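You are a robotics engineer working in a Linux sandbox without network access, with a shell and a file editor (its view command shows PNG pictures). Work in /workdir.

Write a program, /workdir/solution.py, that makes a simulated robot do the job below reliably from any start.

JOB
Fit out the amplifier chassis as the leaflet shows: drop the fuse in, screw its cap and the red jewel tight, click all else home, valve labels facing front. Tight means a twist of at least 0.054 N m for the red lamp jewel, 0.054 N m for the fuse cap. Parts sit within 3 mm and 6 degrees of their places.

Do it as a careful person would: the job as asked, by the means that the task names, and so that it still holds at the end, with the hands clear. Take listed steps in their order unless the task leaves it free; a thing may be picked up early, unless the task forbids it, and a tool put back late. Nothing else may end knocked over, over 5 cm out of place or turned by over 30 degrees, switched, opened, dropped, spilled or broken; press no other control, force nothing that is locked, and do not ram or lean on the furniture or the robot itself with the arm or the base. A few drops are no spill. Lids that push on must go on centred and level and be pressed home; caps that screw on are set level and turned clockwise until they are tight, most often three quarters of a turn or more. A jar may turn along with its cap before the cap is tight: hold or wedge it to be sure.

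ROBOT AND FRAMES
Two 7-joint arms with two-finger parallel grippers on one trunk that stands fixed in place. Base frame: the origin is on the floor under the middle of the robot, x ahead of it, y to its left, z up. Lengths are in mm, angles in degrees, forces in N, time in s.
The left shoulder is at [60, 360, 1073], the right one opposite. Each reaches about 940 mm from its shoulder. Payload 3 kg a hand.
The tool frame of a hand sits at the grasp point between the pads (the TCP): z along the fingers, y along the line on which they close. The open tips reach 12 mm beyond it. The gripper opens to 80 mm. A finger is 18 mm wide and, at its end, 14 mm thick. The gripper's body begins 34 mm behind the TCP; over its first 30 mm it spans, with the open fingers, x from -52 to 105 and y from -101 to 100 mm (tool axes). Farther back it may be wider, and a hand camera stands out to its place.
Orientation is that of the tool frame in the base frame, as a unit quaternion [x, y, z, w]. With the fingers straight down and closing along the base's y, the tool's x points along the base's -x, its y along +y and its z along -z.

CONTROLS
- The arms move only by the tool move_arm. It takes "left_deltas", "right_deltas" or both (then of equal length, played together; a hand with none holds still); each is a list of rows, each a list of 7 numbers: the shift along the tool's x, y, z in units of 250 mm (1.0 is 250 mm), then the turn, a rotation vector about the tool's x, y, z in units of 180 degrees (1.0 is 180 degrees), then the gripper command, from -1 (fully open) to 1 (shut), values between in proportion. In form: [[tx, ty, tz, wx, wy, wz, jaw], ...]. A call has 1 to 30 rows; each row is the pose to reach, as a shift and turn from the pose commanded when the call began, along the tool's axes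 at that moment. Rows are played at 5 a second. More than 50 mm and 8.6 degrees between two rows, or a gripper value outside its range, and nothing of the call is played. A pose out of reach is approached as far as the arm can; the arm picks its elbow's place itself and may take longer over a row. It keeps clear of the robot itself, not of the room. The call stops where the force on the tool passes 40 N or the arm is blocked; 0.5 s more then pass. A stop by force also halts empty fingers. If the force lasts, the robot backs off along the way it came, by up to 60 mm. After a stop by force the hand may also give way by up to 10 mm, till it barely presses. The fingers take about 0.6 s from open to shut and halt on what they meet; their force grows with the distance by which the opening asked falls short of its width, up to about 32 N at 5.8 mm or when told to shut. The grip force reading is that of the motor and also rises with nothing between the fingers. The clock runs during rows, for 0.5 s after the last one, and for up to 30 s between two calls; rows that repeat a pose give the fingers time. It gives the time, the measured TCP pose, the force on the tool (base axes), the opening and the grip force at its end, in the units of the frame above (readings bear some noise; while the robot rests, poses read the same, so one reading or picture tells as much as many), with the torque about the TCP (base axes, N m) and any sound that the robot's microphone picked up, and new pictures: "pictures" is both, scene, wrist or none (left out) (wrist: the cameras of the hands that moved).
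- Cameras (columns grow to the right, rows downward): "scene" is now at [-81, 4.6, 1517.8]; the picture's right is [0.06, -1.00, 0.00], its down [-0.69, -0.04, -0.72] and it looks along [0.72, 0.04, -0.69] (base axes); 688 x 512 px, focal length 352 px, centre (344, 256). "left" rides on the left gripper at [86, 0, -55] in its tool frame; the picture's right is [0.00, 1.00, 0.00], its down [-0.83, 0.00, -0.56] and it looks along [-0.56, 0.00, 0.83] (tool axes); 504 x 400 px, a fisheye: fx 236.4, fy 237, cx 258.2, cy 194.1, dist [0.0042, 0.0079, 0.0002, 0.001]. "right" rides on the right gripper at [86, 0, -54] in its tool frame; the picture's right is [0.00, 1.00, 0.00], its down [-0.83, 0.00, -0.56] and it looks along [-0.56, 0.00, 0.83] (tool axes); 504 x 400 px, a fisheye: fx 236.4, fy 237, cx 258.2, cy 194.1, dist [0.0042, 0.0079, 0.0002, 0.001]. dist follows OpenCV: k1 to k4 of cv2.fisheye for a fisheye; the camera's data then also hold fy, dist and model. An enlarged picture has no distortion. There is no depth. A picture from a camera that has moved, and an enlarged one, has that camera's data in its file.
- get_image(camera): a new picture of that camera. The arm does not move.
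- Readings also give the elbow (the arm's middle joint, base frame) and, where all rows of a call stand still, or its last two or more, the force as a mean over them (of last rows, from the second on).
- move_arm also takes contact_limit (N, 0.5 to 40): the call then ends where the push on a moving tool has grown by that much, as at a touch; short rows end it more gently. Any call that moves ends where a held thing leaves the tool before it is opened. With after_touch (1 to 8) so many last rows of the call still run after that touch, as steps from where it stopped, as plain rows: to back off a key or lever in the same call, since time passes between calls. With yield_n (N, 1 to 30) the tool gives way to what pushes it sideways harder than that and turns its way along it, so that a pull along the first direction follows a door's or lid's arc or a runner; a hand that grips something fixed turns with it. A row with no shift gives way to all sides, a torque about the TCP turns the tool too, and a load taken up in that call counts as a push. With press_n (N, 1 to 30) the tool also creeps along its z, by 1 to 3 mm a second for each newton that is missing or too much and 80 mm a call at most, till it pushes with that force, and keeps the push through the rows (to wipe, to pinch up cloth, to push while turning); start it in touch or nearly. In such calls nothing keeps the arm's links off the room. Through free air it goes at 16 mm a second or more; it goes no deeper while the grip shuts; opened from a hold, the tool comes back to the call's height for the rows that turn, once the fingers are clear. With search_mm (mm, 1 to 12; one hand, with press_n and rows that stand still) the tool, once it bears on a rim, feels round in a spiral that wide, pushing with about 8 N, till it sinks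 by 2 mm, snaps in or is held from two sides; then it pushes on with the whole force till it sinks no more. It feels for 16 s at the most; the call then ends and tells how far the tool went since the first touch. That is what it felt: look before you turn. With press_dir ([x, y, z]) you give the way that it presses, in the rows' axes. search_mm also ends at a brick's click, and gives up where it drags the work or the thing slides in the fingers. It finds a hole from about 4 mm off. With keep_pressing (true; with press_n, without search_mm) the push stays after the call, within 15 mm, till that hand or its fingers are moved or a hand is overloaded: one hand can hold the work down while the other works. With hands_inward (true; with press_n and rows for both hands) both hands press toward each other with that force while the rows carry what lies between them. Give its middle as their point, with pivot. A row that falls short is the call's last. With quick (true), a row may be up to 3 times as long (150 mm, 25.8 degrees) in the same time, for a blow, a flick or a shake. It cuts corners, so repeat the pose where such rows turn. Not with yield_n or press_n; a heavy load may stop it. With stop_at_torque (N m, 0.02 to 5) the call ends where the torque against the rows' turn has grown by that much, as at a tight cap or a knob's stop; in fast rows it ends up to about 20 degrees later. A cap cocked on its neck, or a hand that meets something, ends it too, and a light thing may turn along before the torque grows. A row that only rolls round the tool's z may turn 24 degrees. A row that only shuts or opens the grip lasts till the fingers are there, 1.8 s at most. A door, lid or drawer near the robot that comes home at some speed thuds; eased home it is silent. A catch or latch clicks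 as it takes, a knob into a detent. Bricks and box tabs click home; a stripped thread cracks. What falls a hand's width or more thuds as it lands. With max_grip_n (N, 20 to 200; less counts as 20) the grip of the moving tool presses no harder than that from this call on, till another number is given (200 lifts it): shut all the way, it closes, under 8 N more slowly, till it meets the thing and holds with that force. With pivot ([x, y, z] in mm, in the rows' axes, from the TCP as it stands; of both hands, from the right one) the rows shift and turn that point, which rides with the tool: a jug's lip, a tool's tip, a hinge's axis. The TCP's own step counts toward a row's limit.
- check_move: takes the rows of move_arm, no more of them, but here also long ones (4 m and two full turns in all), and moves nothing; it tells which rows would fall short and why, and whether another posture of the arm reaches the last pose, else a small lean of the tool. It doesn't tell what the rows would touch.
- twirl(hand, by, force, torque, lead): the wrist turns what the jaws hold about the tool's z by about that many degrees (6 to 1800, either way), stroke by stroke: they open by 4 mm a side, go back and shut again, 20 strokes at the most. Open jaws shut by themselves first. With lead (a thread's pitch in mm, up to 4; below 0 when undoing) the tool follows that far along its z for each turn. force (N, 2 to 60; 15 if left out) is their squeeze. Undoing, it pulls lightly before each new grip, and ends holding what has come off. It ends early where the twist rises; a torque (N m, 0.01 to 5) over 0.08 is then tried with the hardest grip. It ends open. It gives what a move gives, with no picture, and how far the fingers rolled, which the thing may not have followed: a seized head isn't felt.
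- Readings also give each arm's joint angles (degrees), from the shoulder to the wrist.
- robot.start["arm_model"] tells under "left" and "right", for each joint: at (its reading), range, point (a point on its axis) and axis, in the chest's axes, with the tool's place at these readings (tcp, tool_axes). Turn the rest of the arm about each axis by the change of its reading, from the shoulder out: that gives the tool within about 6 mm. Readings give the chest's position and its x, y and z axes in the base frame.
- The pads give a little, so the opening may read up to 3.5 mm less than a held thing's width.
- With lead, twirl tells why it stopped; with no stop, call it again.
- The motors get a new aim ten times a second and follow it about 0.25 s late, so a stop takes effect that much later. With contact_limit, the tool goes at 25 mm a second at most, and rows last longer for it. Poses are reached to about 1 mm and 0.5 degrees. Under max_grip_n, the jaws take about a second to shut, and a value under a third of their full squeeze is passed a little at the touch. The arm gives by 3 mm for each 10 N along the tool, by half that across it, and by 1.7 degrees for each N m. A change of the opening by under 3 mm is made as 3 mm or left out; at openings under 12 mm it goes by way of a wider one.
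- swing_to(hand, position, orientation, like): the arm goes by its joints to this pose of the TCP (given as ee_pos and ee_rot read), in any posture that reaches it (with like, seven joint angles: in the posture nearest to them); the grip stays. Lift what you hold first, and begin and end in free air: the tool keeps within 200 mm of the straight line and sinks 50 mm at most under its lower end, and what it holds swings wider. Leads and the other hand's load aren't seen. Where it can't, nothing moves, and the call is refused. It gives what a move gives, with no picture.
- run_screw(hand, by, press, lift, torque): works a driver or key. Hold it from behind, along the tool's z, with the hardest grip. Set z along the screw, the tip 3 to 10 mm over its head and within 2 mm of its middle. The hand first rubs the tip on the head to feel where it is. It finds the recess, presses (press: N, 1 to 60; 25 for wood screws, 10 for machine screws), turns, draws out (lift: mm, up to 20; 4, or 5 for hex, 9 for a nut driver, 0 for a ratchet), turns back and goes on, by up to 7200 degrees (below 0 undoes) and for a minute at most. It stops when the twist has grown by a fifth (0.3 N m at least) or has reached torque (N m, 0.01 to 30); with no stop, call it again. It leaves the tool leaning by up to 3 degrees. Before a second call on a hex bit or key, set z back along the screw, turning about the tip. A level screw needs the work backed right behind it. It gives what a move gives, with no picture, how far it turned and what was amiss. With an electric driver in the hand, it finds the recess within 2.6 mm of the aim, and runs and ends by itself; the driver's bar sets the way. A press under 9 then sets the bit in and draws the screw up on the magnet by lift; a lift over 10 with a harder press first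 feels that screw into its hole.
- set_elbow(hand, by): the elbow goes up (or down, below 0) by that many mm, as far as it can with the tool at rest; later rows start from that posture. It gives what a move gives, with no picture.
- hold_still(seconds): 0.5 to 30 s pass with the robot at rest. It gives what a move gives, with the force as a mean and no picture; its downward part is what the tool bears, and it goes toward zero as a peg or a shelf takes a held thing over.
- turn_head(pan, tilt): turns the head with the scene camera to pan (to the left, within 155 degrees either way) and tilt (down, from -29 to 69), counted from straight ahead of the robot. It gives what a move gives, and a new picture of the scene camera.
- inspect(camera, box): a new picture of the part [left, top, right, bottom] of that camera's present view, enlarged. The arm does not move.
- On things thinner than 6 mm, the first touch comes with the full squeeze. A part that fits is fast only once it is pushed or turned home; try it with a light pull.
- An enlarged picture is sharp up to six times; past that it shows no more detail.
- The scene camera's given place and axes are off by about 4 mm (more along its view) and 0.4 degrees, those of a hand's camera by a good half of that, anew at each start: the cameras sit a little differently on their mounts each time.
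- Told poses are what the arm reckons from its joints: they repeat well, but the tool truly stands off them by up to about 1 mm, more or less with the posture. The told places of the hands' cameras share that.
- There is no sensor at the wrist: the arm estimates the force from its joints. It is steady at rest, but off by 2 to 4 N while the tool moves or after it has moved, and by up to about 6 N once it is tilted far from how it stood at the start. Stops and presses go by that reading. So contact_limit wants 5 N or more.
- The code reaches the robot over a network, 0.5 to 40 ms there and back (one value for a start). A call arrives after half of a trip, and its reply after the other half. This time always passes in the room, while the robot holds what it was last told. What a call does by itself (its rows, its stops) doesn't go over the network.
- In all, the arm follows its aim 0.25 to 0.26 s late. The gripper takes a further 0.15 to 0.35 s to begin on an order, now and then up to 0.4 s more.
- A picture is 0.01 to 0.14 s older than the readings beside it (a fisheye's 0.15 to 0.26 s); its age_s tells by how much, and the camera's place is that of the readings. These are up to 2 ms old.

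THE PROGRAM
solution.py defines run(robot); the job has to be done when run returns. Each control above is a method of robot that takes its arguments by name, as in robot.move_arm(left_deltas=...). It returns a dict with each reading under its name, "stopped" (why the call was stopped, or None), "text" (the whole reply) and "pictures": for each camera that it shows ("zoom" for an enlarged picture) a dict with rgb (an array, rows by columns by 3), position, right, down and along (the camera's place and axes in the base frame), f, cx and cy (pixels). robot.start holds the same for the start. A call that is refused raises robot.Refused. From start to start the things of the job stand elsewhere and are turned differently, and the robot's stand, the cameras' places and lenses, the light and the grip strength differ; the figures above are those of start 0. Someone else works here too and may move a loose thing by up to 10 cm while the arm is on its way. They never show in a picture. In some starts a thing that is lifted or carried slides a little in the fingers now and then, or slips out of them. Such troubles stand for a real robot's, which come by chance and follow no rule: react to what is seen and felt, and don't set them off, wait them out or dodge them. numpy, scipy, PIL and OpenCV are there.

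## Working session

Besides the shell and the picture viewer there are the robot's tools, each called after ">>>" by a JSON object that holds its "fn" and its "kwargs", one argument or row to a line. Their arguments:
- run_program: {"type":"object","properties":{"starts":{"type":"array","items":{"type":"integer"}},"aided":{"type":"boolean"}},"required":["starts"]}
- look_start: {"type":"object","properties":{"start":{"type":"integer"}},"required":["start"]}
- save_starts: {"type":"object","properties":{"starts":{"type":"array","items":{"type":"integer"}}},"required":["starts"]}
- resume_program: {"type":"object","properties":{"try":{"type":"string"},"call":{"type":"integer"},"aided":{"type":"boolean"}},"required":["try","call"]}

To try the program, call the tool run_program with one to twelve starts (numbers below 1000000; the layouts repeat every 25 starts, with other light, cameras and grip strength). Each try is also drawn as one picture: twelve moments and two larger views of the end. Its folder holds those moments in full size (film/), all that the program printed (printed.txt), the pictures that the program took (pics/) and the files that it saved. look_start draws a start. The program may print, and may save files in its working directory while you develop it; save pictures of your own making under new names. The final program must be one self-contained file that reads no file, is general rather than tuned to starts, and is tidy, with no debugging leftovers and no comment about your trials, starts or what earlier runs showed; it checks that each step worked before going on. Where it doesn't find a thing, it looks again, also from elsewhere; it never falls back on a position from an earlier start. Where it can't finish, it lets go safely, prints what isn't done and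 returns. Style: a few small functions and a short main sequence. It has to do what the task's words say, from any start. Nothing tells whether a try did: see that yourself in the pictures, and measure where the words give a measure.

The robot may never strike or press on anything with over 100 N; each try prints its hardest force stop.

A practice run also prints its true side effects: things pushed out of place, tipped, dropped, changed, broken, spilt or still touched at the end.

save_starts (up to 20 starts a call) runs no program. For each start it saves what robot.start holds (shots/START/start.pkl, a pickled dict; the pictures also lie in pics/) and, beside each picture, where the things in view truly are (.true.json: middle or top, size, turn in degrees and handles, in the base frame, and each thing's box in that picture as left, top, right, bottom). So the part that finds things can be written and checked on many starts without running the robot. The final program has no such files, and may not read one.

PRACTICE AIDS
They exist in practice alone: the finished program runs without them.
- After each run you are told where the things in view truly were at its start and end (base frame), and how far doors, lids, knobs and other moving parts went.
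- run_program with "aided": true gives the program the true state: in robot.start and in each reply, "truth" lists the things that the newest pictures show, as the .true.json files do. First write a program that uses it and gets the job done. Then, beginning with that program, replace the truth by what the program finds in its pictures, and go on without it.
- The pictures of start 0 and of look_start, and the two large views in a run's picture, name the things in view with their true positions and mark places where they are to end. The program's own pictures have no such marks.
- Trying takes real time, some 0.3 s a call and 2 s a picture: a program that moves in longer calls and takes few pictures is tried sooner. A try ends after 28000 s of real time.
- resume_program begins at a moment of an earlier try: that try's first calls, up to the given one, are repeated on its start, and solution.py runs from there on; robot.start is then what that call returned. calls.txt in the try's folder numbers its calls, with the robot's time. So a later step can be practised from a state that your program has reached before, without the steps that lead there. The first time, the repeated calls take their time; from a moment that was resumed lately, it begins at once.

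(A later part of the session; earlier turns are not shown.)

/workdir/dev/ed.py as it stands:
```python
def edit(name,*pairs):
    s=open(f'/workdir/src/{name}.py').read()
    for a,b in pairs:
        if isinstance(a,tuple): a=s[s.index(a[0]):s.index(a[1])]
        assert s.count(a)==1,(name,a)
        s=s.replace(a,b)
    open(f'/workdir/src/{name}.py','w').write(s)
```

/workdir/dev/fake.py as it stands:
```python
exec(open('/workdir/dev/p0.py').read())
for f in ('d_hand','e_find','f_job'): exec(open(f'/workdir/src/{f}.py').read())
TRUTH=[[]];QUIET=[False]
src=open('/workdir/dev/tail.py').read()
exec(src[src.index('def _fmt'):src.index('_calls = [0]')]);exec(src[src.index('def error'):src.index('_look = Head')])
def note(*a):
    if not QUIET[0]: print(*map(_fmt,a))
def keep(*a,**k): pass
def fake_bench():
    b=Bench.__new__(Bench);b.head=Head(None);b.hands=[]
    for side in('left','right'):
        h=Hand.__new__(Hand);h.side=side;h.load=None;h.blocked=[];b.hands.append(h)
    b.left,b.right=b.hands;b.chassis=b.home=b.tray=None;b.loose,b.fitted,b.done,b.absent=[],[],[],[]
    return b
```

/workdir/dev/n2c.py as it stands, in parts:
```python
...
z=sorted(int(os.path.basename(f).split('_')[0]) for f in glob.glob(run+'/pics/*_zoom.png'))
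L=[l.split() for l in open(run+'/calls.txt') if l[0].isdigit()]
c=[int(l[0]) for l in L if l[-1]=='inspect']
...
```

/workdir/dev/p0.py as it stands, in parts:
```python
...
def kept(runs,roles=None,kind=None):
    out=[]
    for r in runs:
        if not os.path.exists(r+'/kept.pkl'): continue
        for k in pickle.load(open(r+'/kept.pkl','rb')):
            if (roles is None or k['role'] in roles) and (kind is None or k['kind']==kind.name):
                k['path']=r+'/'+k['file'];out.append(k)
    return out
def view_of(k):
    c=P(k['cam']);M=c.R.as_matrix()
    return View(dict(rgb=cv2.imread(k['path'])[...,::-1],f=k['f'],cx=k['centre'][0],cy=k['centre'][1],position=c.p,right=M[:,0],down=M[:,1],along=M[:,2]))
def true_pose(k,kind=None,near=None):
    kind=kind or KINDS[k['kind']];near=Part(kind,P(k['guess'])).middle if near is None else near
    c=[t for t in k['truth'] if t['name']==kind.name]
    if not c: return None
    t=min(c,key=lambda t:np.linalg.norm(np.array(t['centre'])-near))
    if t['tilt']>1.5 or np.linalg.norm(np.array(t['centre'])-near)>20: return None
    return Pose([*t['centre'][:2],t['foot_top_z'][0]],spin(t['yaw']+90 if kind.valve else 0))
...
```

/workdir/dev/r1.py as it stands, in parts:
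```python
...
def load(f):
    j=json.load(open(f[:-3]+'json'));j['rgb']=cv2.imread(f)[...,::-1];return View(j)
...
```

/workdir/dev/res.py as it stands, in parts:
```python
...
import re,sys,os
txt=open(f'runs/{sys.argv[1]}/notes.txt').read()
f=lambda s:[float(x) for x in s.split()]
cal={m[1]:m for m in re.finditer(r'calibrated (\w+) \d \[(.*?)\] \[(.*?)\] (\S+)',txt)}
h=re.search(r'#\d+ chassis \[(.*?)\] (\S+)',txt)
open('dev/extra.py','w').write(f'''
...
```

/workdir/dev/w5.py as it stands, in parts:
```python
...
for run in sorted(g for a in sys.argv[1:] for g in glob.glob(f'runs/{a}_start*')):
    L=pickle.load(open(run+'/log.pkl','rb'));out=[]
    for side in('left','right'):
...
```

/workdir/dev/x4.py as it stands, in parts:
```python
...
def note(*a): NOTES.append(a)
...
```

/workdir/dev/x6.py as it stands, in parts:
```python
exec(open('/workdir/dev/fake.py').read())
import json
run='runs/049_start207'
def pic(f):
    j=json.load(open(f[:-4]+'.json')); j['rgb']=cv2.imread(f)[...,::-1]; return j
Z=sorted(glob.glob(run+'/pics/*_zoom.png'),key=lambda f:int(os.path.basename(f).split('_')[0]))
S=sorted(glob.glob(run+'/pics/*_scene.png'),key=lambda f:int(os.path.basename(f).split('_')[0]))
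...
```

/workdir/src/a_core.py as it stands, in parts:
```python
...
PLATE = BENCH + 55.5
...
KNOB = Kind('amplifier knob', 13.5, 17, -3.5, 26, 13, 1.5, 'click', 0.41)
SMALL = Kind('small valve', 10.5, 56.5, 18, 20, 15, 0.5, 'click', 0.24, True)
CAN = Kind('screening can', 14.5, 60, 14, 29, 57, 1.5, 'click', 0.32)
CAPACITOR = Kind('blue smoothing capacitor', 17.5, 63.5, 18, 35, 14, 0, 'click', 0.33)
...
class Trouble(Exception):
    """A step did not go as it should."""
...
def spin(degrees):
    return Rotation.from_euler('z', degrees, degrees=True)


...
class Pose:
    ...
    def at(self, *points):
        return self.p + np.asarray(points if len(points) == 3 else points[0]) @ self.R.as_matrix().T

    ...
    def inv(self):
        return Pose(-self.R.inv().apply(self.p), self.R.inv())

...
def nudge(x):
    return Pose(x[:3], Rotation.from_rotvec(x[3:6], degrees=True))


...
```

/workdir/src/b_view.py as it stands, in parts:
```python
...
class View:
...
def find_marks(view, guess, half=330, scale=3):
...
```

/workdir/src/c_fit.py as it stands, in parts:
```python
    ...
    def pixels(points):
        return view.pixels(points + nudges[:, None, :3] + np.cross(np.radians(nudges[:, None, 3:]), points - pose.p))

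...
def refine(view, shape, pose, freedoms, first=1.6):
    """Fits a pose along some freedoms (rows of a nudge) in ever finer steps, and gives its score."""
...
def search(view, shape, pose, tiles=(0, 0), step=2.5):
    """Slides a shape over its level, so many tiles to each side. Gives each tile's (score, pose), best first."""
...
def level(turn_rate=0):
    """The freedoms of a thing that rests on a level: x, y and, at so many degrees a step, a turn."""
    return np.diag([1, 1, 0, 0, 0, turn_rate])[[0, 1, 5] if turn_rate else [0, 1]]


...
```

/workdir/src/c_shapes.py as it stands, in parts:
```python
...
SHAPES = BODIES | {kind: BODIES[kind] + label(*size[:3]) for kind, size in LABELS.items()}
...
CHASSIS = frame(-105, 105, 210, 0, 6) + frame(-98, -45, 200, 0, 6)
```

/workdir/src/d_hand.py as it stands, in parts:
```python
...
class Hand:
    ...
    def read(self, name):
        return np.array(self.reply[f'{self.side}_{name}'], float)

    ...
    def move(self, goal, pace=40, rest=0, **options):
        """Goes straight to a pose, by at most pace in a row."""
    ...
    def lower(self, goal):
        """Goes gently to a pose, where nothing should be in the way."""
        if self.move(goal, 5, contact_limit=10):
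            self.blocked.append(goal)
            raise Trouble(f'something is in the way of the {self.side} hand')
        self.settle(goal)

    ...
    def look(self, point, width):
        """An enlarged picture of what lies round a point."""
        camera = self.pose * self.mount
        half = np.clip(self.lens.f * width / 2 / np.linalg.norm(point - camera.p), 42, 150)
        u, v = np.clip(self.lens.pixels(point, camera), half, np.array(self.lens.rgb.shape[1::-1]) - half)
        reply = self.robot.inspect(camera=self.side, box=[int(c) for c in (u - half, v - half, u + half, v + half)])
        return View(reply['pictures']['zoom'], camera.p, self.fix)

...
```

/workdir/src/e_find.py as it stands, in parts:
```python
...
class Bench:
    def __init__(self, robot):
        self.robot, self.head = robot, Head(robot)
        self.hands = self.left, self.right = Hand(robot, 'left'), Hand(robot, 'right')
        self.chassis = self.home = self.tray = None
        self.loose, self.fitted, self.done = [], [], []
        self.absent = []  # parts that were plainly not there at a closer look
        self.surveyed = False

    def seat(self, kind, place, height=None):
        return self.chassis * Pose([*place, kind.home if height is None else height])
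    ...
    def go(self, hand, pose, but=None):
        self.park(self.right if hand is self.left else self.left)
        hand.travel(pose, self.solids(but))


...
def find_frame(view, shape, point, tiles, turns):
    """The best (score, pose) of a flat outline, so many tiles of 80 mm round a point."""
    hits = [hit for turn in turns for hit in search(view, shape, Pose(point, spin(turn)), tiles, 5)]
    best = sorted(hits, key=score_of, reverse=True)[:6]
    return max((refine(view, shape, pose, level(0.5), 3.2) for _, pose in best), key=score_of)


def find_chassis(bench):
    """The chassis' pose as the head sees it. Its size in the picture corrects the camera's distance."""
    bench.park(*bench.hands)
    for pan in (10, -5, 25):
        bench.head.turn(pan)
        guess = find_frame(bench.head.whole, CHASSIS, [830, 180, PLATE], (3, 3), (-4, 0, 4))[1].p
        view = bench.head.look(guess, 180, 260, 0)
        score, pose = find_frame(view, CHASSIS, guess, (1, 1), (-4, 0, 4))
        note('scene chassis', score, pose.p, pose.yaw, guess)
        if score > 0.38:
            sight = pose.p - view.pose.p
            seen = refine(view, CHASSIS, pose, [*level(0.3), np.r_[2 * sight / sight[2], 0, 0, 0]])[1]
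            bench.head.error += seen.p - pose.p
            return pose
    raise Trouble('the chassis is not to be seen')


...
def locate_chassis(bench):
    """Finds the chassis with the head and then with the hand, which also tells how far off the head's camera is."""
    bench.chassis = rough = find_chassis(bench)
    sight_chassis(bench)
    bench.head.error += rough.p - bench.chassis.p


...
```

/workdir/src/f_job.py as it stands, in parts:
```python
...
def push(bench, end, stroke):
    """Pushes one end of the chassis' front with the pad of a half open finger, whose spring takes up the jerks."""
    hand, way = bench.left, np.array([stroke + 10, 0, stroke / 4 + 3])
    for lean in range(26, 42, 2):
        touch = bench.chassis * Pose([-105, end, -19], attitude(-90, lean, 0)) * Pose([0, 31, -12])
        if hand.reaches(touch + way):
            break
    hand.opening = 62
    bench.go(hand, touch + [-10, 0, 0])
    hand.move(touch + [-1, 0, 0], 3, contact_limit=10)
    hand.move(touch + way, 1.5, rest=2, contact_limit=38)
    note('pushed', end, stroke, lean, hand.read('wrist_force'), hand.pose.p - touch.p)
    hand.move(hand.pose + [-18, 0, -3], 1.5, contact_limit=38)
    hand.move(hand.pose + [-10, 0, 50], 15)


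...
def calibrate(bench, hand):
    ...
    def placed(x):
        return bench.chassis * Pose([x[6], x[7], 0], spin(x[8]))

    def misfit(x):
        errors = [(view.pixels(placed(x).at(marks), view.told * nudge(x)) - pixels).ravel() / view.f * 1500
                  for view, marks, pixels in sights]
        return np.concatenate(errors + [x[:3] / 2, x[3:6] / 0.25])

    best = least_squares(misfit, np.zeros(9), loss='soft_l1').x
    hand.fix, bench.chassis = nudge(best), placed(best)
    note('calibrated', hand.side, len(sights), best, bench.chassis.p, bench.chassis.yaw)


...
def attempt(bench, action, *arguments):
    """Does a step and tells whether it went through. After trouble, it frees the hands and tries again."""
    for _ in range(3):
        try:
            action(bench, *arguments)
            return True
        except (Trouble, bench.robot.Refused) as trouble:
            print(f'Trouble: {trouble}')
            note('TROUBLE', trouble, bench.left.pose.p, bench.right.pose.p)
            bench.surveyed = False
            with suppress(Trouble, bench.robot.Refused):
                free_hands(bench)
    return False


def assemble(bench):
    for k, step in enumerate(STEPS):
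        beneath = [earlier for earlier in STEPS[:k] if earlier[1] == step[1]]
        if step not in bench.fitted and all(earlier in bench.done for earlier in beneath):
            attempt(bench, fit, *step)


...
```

View /workdir/dev/a.png

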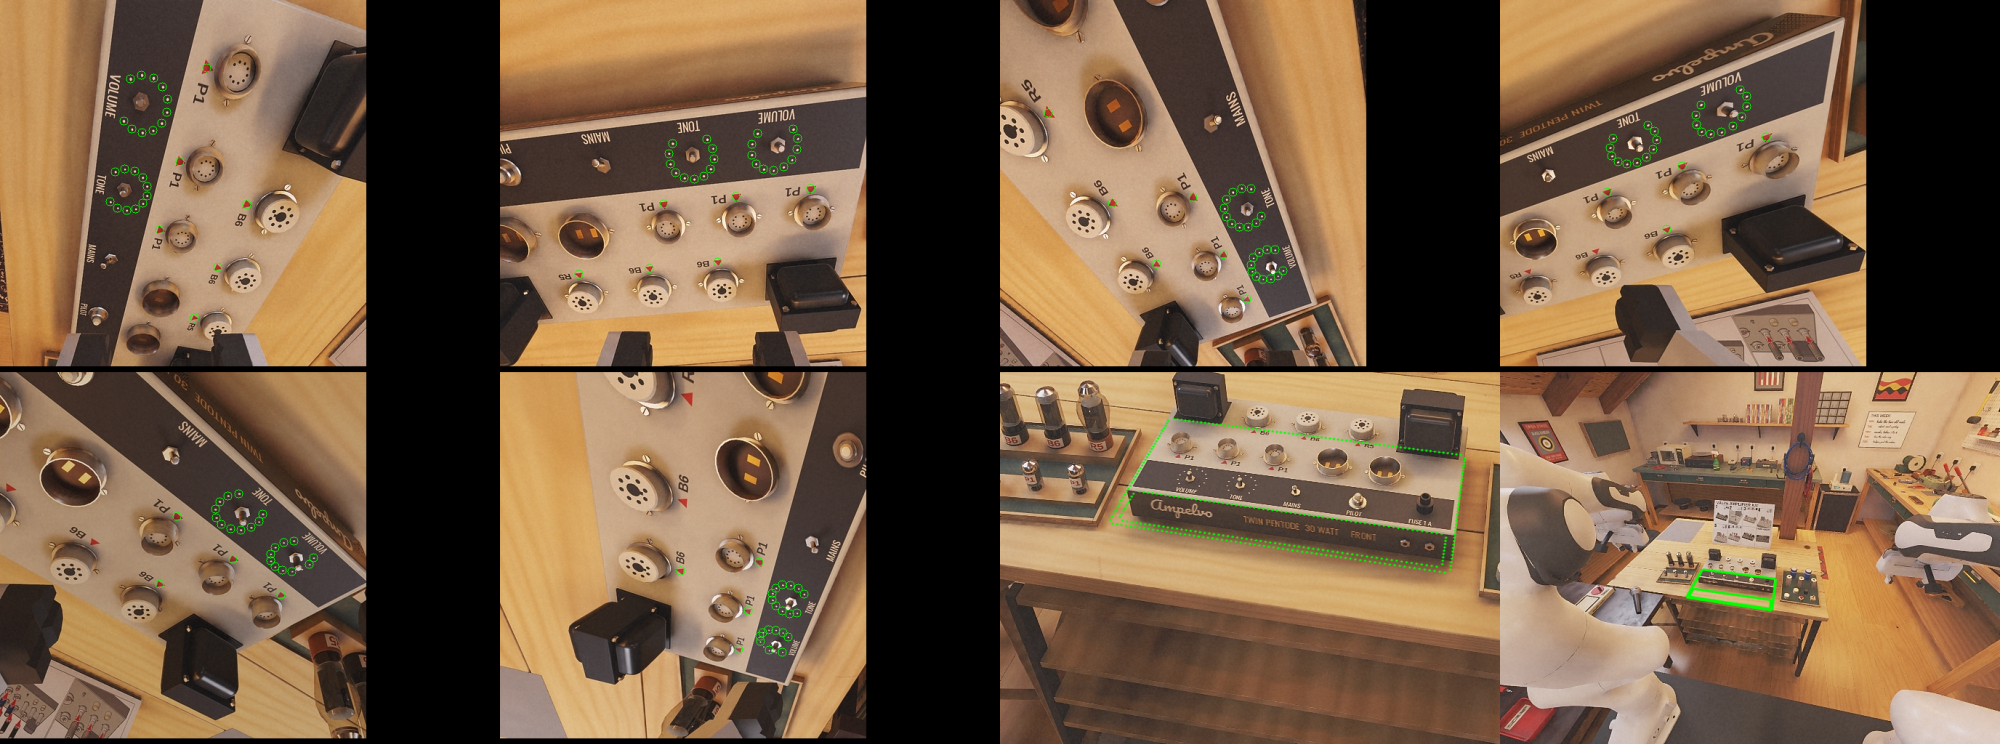

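```bash
cd /workdir && export OMP_NUM_THREADS=1 && cat > dev/x7.py <<'EOF'
exec(open('/workdir/dev/fake.py').read())
import json,re
def pic(f):
    j=json.load(open(f[:-4]+'.json')); j['rgb']=cv2.imread(f)[...,::-1]; return j
def solve(sights,ch,x0=np.zeros(9),**kw):
    def misfit(x):
        pl=ch*Pose([x[6],x[7],0],spin(x[8]))
        return np.concatenate([(v.pixels(pl.at(m),v.told*nudge(x))-p).ravel()/v.f*1500 for v,m,p in sights]+[x[:3]/2,x[3:6]/.25])
    r=least_squares(misfit,x0,**kw); return r.x,round(r.cost,1),r.nfev,r.status,round(float(np.median(abs(r.fun))),2)
for run in ['runs/049_start207','runs/049_start120','runs/049_start200','runs/049_start215']:
    txt=open(run+'/notes.txt').read()
    Z=sorted(glob.glob(run+'/pics/*_zoom.png'),key=lambda f:int(os.path.basename(f).split('_')[0]))
    c=[int(l.split()[0]) for l in open(run+'/calls.txt') if l.split()[-1]=='inspect']
    m=re.findall(r'#\d+ chassis \[(.*?)\] (\S+)',txt)[-1]; ch=Pose(np.array(m[0].split(),float),spin(float(m[1])))
    for side in('left','right'):
        n=re.search(r'#(\d+) calibrated '+side+r' \d (\[.*?\])',txt); i=c.index(int(n[1])); print(run,side,n[2])
        sights=[]
        for f in Z[i-2:i+1]:
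            v=View(pic(f)); r=find_marks(v,ch)
            if r: sights.append((v,*r[1:]))
        print('  soft',*solve(sights,ch,loss='soft_l1')); a=solve(sights,ch); print('  plain',*a); print('  both',*solve(sights,ch,a[0],loss='soft_l1'))
EOF
python3 dev/x7.py
```

```text
runs/049_start207 left [-6 0.5 -0.9 -0 2.4 -3.4 6.2 3.9 4.2]
  soft [-0.5  0.6 -1.4  0.  -0.   0.1  0.7 -0.4 -0.1] 26.5 13 2 0.4
  plain [-0.5  0.6 -1.4  0.  -0.   0.1  0.7 -0.4 -0.1] 32.1 12 3 0.4
  both [-0.5  0.6 -1.4  0.  -0.   0.1  0.7 -0.4 -0.1] 26.5 4 2 0.4
runs/049_start207 right [-0.3 -2.1 2.9 -0.2 0 0.1 -4.8 -3 -4.1]
  soft [ 0.8 -1.8  2.5 -0.1  0.   0.1  1.3  1.6  0.1] 38.8 15 2 0.47
  plain [ 0.8 -1.7  2.5 -0.1 -0.   0.1  1.3  1.6  0. ] 50.3 9 2 0.49
  both [ 0.8 -1.8  2.5 -0.1  0.   0.1  1.3  1.6  0.1] 38.8 6 2 0.47
runs/049_start120 left [3.2 -0.4 1.2 -0.1 -0 -0.1 3.1 1.2 0]
  soft [ 1.8 -0.9  1.  -0.2 -0.  -0.1  2.7 -0.3  0.1] 68.6 17 2 0.77
  plain [ 1.7 -1.1  1.  -0.2  0.  -0.1  2.7 -0.3  0.1] 98.6 6 2 0.82
  both [ 1.8 -0.9  1.  -0.2 -0.  -0.1  2.7 -0.3  0.1] 68.6 4 2 0.77
runs/049_start120 right [-1.1 -0 -0.8 0.1 -0.3 0.3 1.4 -1.5 -0.3]
  soft [-0.1  0.1 -0.7  0.  -0.1 -0.1  4.3  1.7  0.1] 22.9 23 3 0.38
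  plain [-0.1  0.1 -0.7  0.  -0.1 -0.1  4.3  1.7  0.1] 26.5 6 2 0.39
  both [-0.1  0.1 -0.7  0.  -0.1 -0.1  4.3  1.7  0.1] 22.9 7 2 0.38
runs/049_start200 left [-1.8 2.8 1.3 0.2 0.1 0 0.4 -3 -0]
  soft [-0.4  1.9  1.1  0.2  0.1  0.1 -0.7 -1.8 -0.1] 35.7 16 2 0.4
  plain [-0.3  1.8  1.1  0.2  0.   0.1 -0.8 -1.8 -0.2] 45.9 8 2 0.41
  both [-0.4  1.9  1.1  0.2  0.1  0.1 -0.7 -1.8 -0.1] 35.7 4 2 0.4
runs/049_start200 right [0.4 -2 4.5 0.2 -0.2 -0.1 0.5 0.4 -0.4]
  soft [-0.9 -1.1  4.9  0.2 -0.2 -0.   2.2 -3.5 -0.4] 38.9 17 2 0.49
  plain [-1.  -0.9  4.9  0.2 -0.1  0.1  2.3 -3.7 -0.5] 62.2 7 2 0.61
  both [-0.9 -1.1  4.9  0.2 -0.2 -0.   2.2 -3.5 -0.4] 38.9 9 2 0.49
runs/049_start215 left [-0.3 -1.3 2.3 0.2 0 0.3 -2.5 0.6 -0.4]
  soft [ 0.1 -2.7  2.   0.1  0.1 -0.  -2.9  1.3 -0. ] 28.7 23 3 0.48
  plain [ 0.  -2.6  2.   0.1  0.2 -0.  -2.8  1.3 -0. ] 34.7 6 2 0.48
  both [ 0.1 -2.7  2.   0.1  0.1 -0.  -2.9  1.3 -0. ] 28.7 4 2 0.48
runs/049_start215 right [0.7 3.6 1.4 -0.2 -0.2 -0.1 1 -0.3 0.3]
  soft [ 0.1  4.3  1.9 -0.1 -0.1 -0.2 -0.9  0.3  0.1] 27.7 14 2 0.43
  plain [ 0.1  4.3  1.9 -0.1 -0.1 -0.2 -0.9  0.3  0.1] 33.9 6 2 0.45
  both [ 0.1  4.3  1.9 -0.1 -0.1 -0.2 -0.9  0.3  0.1] 27.7 4 2 0.43
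```

```bash
cd /workdir && export OMP_NUM_THREADS=1 && cat > dev/x8.py <<'EOF'
exec(open('/workdir/dev/x7.py').read().split('for run in')[0])
run='runs/049_start207'; rng=np.random.default_rng(0)
Z=sorted(glob.glob(run+'/pics/*_zoom.png'),key=lambda f:int(os.path.basename(f).split('_')[0]))
ch=Pose([724.7,219.4,PLATE],spin(-.54)); V=[View(pic(f)) for f in Z[6:9]]; base=[v.told for v in V]
bad=[0,0]; odd=0
for t in range(400):
    if t%20==0:
        S=[]
        for v,b in zip(V,base):
            v.pose=v.told=b+rng.normal(0,.6,3); r=find_marks(v,ch+np.r_[rng.normal(0,.1,2),0]); S.append((v,*r[1:])); odd+=len(r[1])<24
    c=ch*Pose([*rng.normal(0,.5,2),0],spin(rng.normal(0,.1)))
    a=solve(S,c,loss='soft_l1'); b=solve(S,c,solve(S,c)[0],loss='soft_l1')
    for i,r in enumerate((a,b)):
        if abs(r[0][3:6]).max()>1 or r[1]>b[1]+5: bad[i]+=1; print(i,*r)
print(bad,odd)
EOF
timeout 200 python3 dev/x8.py | tail -12
```

```text
1 [ 33.    6.8   2.3   0.3 -12.8  18.8 -29.8  -9.8 -22.9] 352.7 51 2 1.49
0 [ 33.    6.8   2.3   0.3 -12.8  18.8 -30.2 -10.4 -22.7] 352.7 57 4 1.49
1 [ 33.    6.8   2.3   0.3 -12.8  18.8 -30.2 -10.4 -22.7] 352.7 56 2 1.49
0 [ 33.    6.8   2.3   0.3 -12.8  18.8 -29.6 -10.3 -22.9] 352.7 60 2 1.49
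1 [ 33.    6.8   2.3   0.3 -12.8  18.8 -29.6 -10.3 -22.9] 352.7 54 2 1.49
0 [ 33.    6.8   2.3   0.3 -12.8  18.8 -30.1 -10.2 -22.8] 352.7 52 2 1.49
1 [ 33.    6.8   2.3   0.3 -12.8  18.8 -30.1 -10.2 -22.8] 352.7 52 2 1.49
0 [ 32.9   6.8   2.3   0.3 -12.8  18.8 -30.4  -9.2 -22.9] 352.7 49 2 1.49
1 [ 33.    6.8   2.3   0.3 -12.8  18.8 -30.4  -9.2 -22.9] 352.7 55 2 1.49
0 [ 33.    6.8   2.3   0.3 -12.8  18.8 -29.8  -9.2 -22.8] 352.7 62 3 1.49
1 [ 33.    6.8   2.3   0.3 -12.8  18.8 -29.8  -9.2 -22.8] 352.7 51 2 1.49
[220, 220] 0
```

```bash
cd /workdir && export OMP_NUM_THREADS=1 && cat > dev/x9.py <<'EOF'
exec(open('/workdir/dev/x7.py').read().split('for run in')[0])
def solve2(sights,ch,sd):
    def misfit(x):
        pl=ch*Pose([x[6],x[7],0],spin(x[8]))
        return np.concatenate([(v.pixels(pl.at(m),(v.told+o)*nudge(x))-p).ravel()/v.f*1500 for (v,m,p),o in zip(sights,x[9:].reshape(-1,3))]+[x[:3]/2,x[3:6]/.25,x[9:]/sd])
    r=least_squares(misfit,np.zeros(9+3*len(sights))); return r.x[:9],round(r.cost,1)
np.set_printoptions(precision=2)
run='runs/049_start207'; rng=np.random.default_rng(0)
Z=sorted(glob.glob(run+'/pics/*_zoom.png'),key=lambda f:int(os.path.basename(f).split('_')[0]))
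ch=Pose([724.7,219.4,PLATE],spin(-.54))
for zs in (Z[6:9],Z[9:12]):
    V=[View(pic(f)) for f in zs]; base=[v.told for v in V]; S=[(v,*find_marks(v,ch)[1:]) for v in V]
    M={'plain':lambda:solve(S,ch),'off.15':lambda:solve2(S,ch,.15),'off.4':lambda:solve2(S,ch,.4)}
    print('soft',solve(S,ch,loss='soft_l1')[0]); ref={k:f()[0] for k,f in M.items()}; D={k:[] for k in M}
    for t in range(25):
        for v,b in zip(V,base): v.pose=v.told=b+rng.normal(0,.4,3)
        for k,f in M.items(): D[k].append(f()[0]-ref[k])
    for k in M: print(k,ref[k],'sd',np.std(D[k],0))
EOF
timeout 280 python3 dev/x9.py
```

```text
soft [-0.54  0.61 -1.36  0.04 -0.03  0.06  0.74 -0.41 -0.08]
plain [-0.55  0.62 -1.37  0.05 -0.03  0.07  0.72 -0.43 -0.09] sd [1.51 0.93 0.26 0.21 0.56 0.76 1.19 0.73 0.95]
off.15 [-0.67  0.73 -1.36  0.07  0.01  0.03  0.8  -0.38 -0.03] sd [0.24 0.24 0.25 0.01 0.02 0.03 0.26 0.18 0.03]
off.4 [-0.67  0.73 -1.34  0.07  0.01  0.02  0.8  -0.37 -0.03] sd [0.25 0.23 0.25 0.   0.01 0.01 0.25 0.18 0.01]
soft [ 0.8  -1.79  2.5  -0.09  0.01  0.1   1.34  1.65  0.09]
plain [ 0.85 -1.74  2.48 -0.08 -0.01  0.13  1.35  1.57  0.05] sd [0.4  1.08 0.26 0.21 0.09 0.24 0.41 0.71 0.24]
off.15 [ 1.11 -1.52  2.37 -0.04 -0.01 -0.03  1.24  2.02  0.2 ] sd [0.26 0.36 0.21 0.04 0.05 0.04 0.32 0.28 0.03]
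off.4 [ 1.09 -1.4   2.3  -0.02  0.   -0.03  1.23  2.07  0.21] sd [0.24 0.34 0.2  0.01 0.03 0.02 0.3  0.27 0.01]
```

```bash
cd /workdir && export OMP_NUM_THREADS=1 && cat > dev/x10.py <<'EOF'
exec(open('/workdir/dev/x9.py').read().split('np.set_printoptions')[0])
np.set_printoptions(precision=2); E={}
for run in sorted(glob.glob('runs/049_start*')):
    if run.endswith('207'): continue
    txt=open(run+'/notes.txt').read(); L=pickle.load(open(run+'/log.pkl','rb'))
    Z=sorted(glob.glob(run+'/pics/*_zoom.png'),key=lambda f:int(os.path.basename(f).split('_')[0]))
    c=[int(l.split()[0]) for l in open(run+'/calls.txt') if l.split()[-1]=='inspect']
    m=re.findall(r'#\d+ chassis \[(.*?)\] (\S+)',txt)[-1]; ch=Pose(np.array(m[0].split(),float),spin(float(m[1])))
    for side,n0 in(('left',2),('right',4)):
        def tool(n):
            r=[r for k,_,_,r in L if k<=n and r.get(side+'_ee_pos')][-1]; return Pose(r[side+'_ee_pos'],Rotation.from_quat(r[side+'_ee_rot']))
        mount=tool(n0).inv()*View(pic(sorted(glob.glob(f'{run}/pics/00?_{side}.png'))[1])).told
        n=re.search(r'#(\d+) calibrated '+side+r' \d \[(.*?)\]',txt); i=c.index(int(n[1])); old=nudge(np.array(n[2].split(),float))
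        S=[]
        for f,k in zip(Z[i-2:i+1],c[i-2:i+1]):
            v=View(pic(f),(tool(k)*mount).p); r=find_marks(v,ch)
            if r: S.append((v,*r[1:]))
        F={'old':old,'off.15':nudge(solve2(S,ch,.15)[0]),'off.4':nudge(solve2(S,ch,.4)[0])}
        for k in [k for k in kept([run],['pick']) if k['side']==side and k['kind'] in(CAN.name,KNOB.name,CAPACITOR.name,SMALL.name)][:5]:
            tp=true_pose(k)
            if tp is None: continue
            v=view_of(k); told=v.pose*old.inv()
            for name,fx in F.items():
                v.pose=told*fx; E.setdefault((side,name),[]).append((refine(v,SHAPES[KINDS[k['kind']]],tp,level())[1].p-tp.p)[:2])
for k,e in E.items(): print(k,len(e),'rms',np.sqrt((np.array(e)**2).mean(0)),'max',abs(np.array(e)).max(0))
EOF
timeout 250 python3 dev/x10.py
python3 - <<'EOF'
exec(open('dev/ed.py').read())
edit('f_job',("""        errors = [(view.pixels(placed(x).at(marks), view.told * nudge(x)) - pixels).ravel() / view.f * 1500
                  for view, marks, pixels in sights]
        return np.concatenate(errors + [x[:3] / 2, x[3:6] / 0.25])

    best = least_squares(misfit, np.zeros(9), loss='soft_l1').x
    hand.fix, bench.chassis = nudge(best), placed(best)
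    note('calibrated', hand.side, len(sights), best, bench.chassis.p, bench.chassis.yaw)
""","""        \"\"\"x holds the camera's error, the chassis' error and the arm's error at each sight.\"\"\"
        errors = [(view.pixels(placed(x).at(marks), (view.told + off) * nudge(x)) - pixels).ravel() / view.f * 1500
                  for (view, marks, pixels), off in zip(sights, x[9:].reshape(-1, 3))]
        return np.concatenate(errors + [x[:3] / 2, x[3:6] / 0.25, x[9:] / 0.2])

    best = least_squares(misfit, np.zeros(9 + 3 * len(sights))).x
    note('calibrated', hand.side, len(sights), best[:9], placed(best).p, placed(best).yaw)
    if abs(best[:3]).max() > 12 or abs(best[3:6]).max() > 1:
        raise Trouble(f'the sights of the {hand.side} hand do not agree')
    hand.fix, bench.chassis = nudge(best), placed(best)
"""),
("""    bench.go(hand, touch + [-10, 0, 0])
    hand.move(touch + [-1, 0, 0], 3, contact_limit=10)
""","""    bench.go(hand, touch + [-10, 0, 40])
    hand.lower(touch + [-10, 0, 0])
    hand.move(touch + [-1, 0, 0], 3, contact_limit=10)
"""),
("""            bench.surveyed = False
""","""            bench.surveyed = False
            bench.patience -= 1
"""),
("""        if step not in bench.fitted and all(earlier in bench.done for earlier in beneath):
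""","""        if bench.patience > 0 and step not in bench.fitted and all(earlier in bench.done for earlier in beneath):
"""))
edit('e_find',("""        self.surveyed = False
""","""        self.surveyed = False
        self.patience = 10  # how many more troubles it takes before the remaining steps are given up
"""),
("""        guess = find_frame(bench.head.whole, CHASSIS, [830, 180, PLATE], (3, 3), (-4, 0, 4))[1].p
        view = bench.head.look(guess, 180, 260, 0)
        score, pose = find_frame(view, CHASSIS, guess, (1, 1), (-4, 0, 4))
""","""        guess = (bench.chassis or find_frame(bench.head.whole, CHASSIS, [830, 180, PLATE], (3, 3), (-4, 0, 4))[1]).p
        view = bench.head.look(guess, 280, 260, 0)
        score, pose = find_frame(view, CHASSIS, guess, (2, 1), (-4, 0, 4))
"""),
("""    bench.head.error += rough.p - bench.chassis.p
""","""    if np.linalg.norm(rough.p - bench.chassis.p) < 30:
        bench.head.error += rough.p - bench.chassis.p
"""))
EOF
grep -h "TROUBLE\|unsettled\|THUMB" -B2 runs/049_start{167,208}/notes.txt | cut -c1-220
```

```text
('left', 'old') 55 rms [0.6  0.61] max [1.4 1.4]
('left', 'off.15') 55 rms [0.55 0.62] max [1.2 1.4]
('left', 'off.4') 55 rms [0.54 0.62] max [1.2 1.4]
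('right', 'old') 40 rms [0.72 0.71] max [1.8 1.4]
('right', 'off.15') 40 rms [0.59 0.63] max [1.6 1.2]
('right', 'off.4') 40 rms [0.59 0.65] max [1.4 1. ]
#402 unwound right [-4.6 -27.9 -1.1 145.5 -0.7 62.2 -5.1] [450.3 -399.7 1079.8][-45.1 179.7 -44.9]
#408 located amplifier knob 0.60 [0.9 0.3 0] 0.00 (err [-0.2 0.5 1] 0 -0.00)
#410 TROUBLE something is in the way of the left hand [706.7 1.6 821.3] [450.3 -399.7 1079.8]
--
#442 plan amplifier knob 14.86 left 0 32 0
#447 located amplifier knob 0.59 [-1.7 0.5 0] 0.00 (err [-0.2 0.2 1] 0 -0.00)
#452 unsettled left [705.8 1.2 816][32 180 0] [706.9 1.3 820.9][-0.7 178.8 -32.7] [16.6 53.2 16.9 77 -18 51.4 70.1] [340.9 251.1 1199.1]
#452 TROUBLE the left hand falls short of its goal [706.9 1.3 820.9] [450.1 -399.8 1080.2]
--
#530 located screening can 0.45 [0.1 -0.3 0] 0.00 (err [-0.1 -0 0] 0 0.00)
#536    > move_arm stopped in row 1 (left hand): the force on the tool passed its limit at 40 N (the readings are from after the stop)
#536 TROUBLE stopped in row 1 (left hand): the force on the tool passed its limit at 40 N (the readings are from after the stop); the commanded pose is now the measured one [675.4 -226.6 793.2] [450.2 -400.3 1079.8]
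```

```bash
cd /workdir && for d in runs/049_*; do echo $d $(stat -c %y $d/film.png | cut -c12-19) $(ls -tr --time-style=+%T -l $d/k0*_cell.png | head -1 | awk '{print $6}') $(stat -c %y $d/notes.txt | cut -c12-19); done; for d in runs/046_*; do echo -n "$(stat -c %y $d/film.png | cut -c12-19) "; done; echo; cat dev/final.py | head -40; python3 dev/final.py; wc -l solution.py; grep -n "note\|keep(\|truth" solution.py
```

```text
runs/049_start120 00:00:00 06:21:58 06:49:31
runs/049_start167 00:00:00 06:21:35 06:50:20
runs/049_start200 00:00:00 06:21:58 06:50:13
runs/049_start201 00:00:00 06:22:21 06:44:46
runs/049_start204 00:00:00 06:22:22 06:48:02
runs/049_start205 00:00:00 06:21:37 06:50:07
runs/049_start207 00:00:00 06:22:03 11:43:26
runs/049_start208 00:00:00 06:21:55 06:45:08
runs/049_start210 00:00:00 06:22:23 06:43:53
runs/049_start211 00:00:00 06:21:37 06:43:02
runs/049_start213 00:00:00 06:21:40 06:44:38
runs/049_start215 00:00:00 06:22:22 06:45:16
00:00:00 00:00:00 00:00:00 00:00:00 00:00:00 00:00:00 00:00:00 00:00:00 00:00:00 00:00:00 00:00:00 00:00:00 
import re,ast,builtins
t=''.join(open(f'/workdir/src/{f}.py').read() for f in 'a_core b_view c_shapes c_fit d_hand e_find f_job'.split())
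t=re.sub(r'(?m)^ +(note|keep)\(.*\)\n','',t)
open('/workdir/solution.py','w').write(t)
tree=ast.parse(t)
for i,l in enumerate(t.split('\n'),1):
    if len(l)>120: print('long',i,l[:60])
loads={n.id for n in ast.walk(tree) if isinstance(n,ast.Name) and isinstance(n.ctx,ast.Load)}|{n.attr for n in ast.walk(tree) if isinstance(n,ast.Attribute) and isinstance(n.ctx,ast.Load)}
defs=set()
for n in ast.walk(tree):
    if isinstance(n,(ast.FunctionDef,ast.ClassDef)): defs.add(n.name)
    elif isinstance(n,ast.alias): defs.add(n.asname or n.name)
    elif isinstance(n,ast.Name) and isinstance(n.ctx,ast.Store): defs.add(n.id)
    elif isinstance(n,ast.arg): defs.add(n.arg)
    elif isinstance(n,ast.ExceptHandler): defs.add(n.name)
    elif isinstance(n,ast.Attribute) and isinstance(n.ctx,ast.Store): defs.add(n.attr)
print('never used',sorted(d for d in defs-loads if d and not d.startswith('_')))
print('undefined',{n.id for n in ast.walk(tree) if isinstance(n,ast.Name)}-defs-set(dir(builtins)))
for f in ast.walk(tree):
    if isinstance(f,ast.FunctionDef):
        st={n.id for n in ast.walk(f) if isinstance(n,ast.Name) and isinstance(n.ctx,ast.Store)}|{a.arg for a in f.args.args}
        ld={n.id for n in ast.walk(f) if isinstance(n,ast.Name) and isinstance(n.ctx,ast.Load)}
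        if st-ld-{'_','self'}: print('unused in',f.name,st-ld-{'_'})
print(len(t.split('\n')),'lines')
never used []
undefined set()
1288 lines
1287 solution.py
```

```bash
cd /workdir && cp solution.py old/final_v3.py && cp -r src old/src_v8 && python3 -c "import solution" && md5sum solution.py
```

```text
c7173a34e9e8d0d70378a425fbd5dee8  solution.py
```

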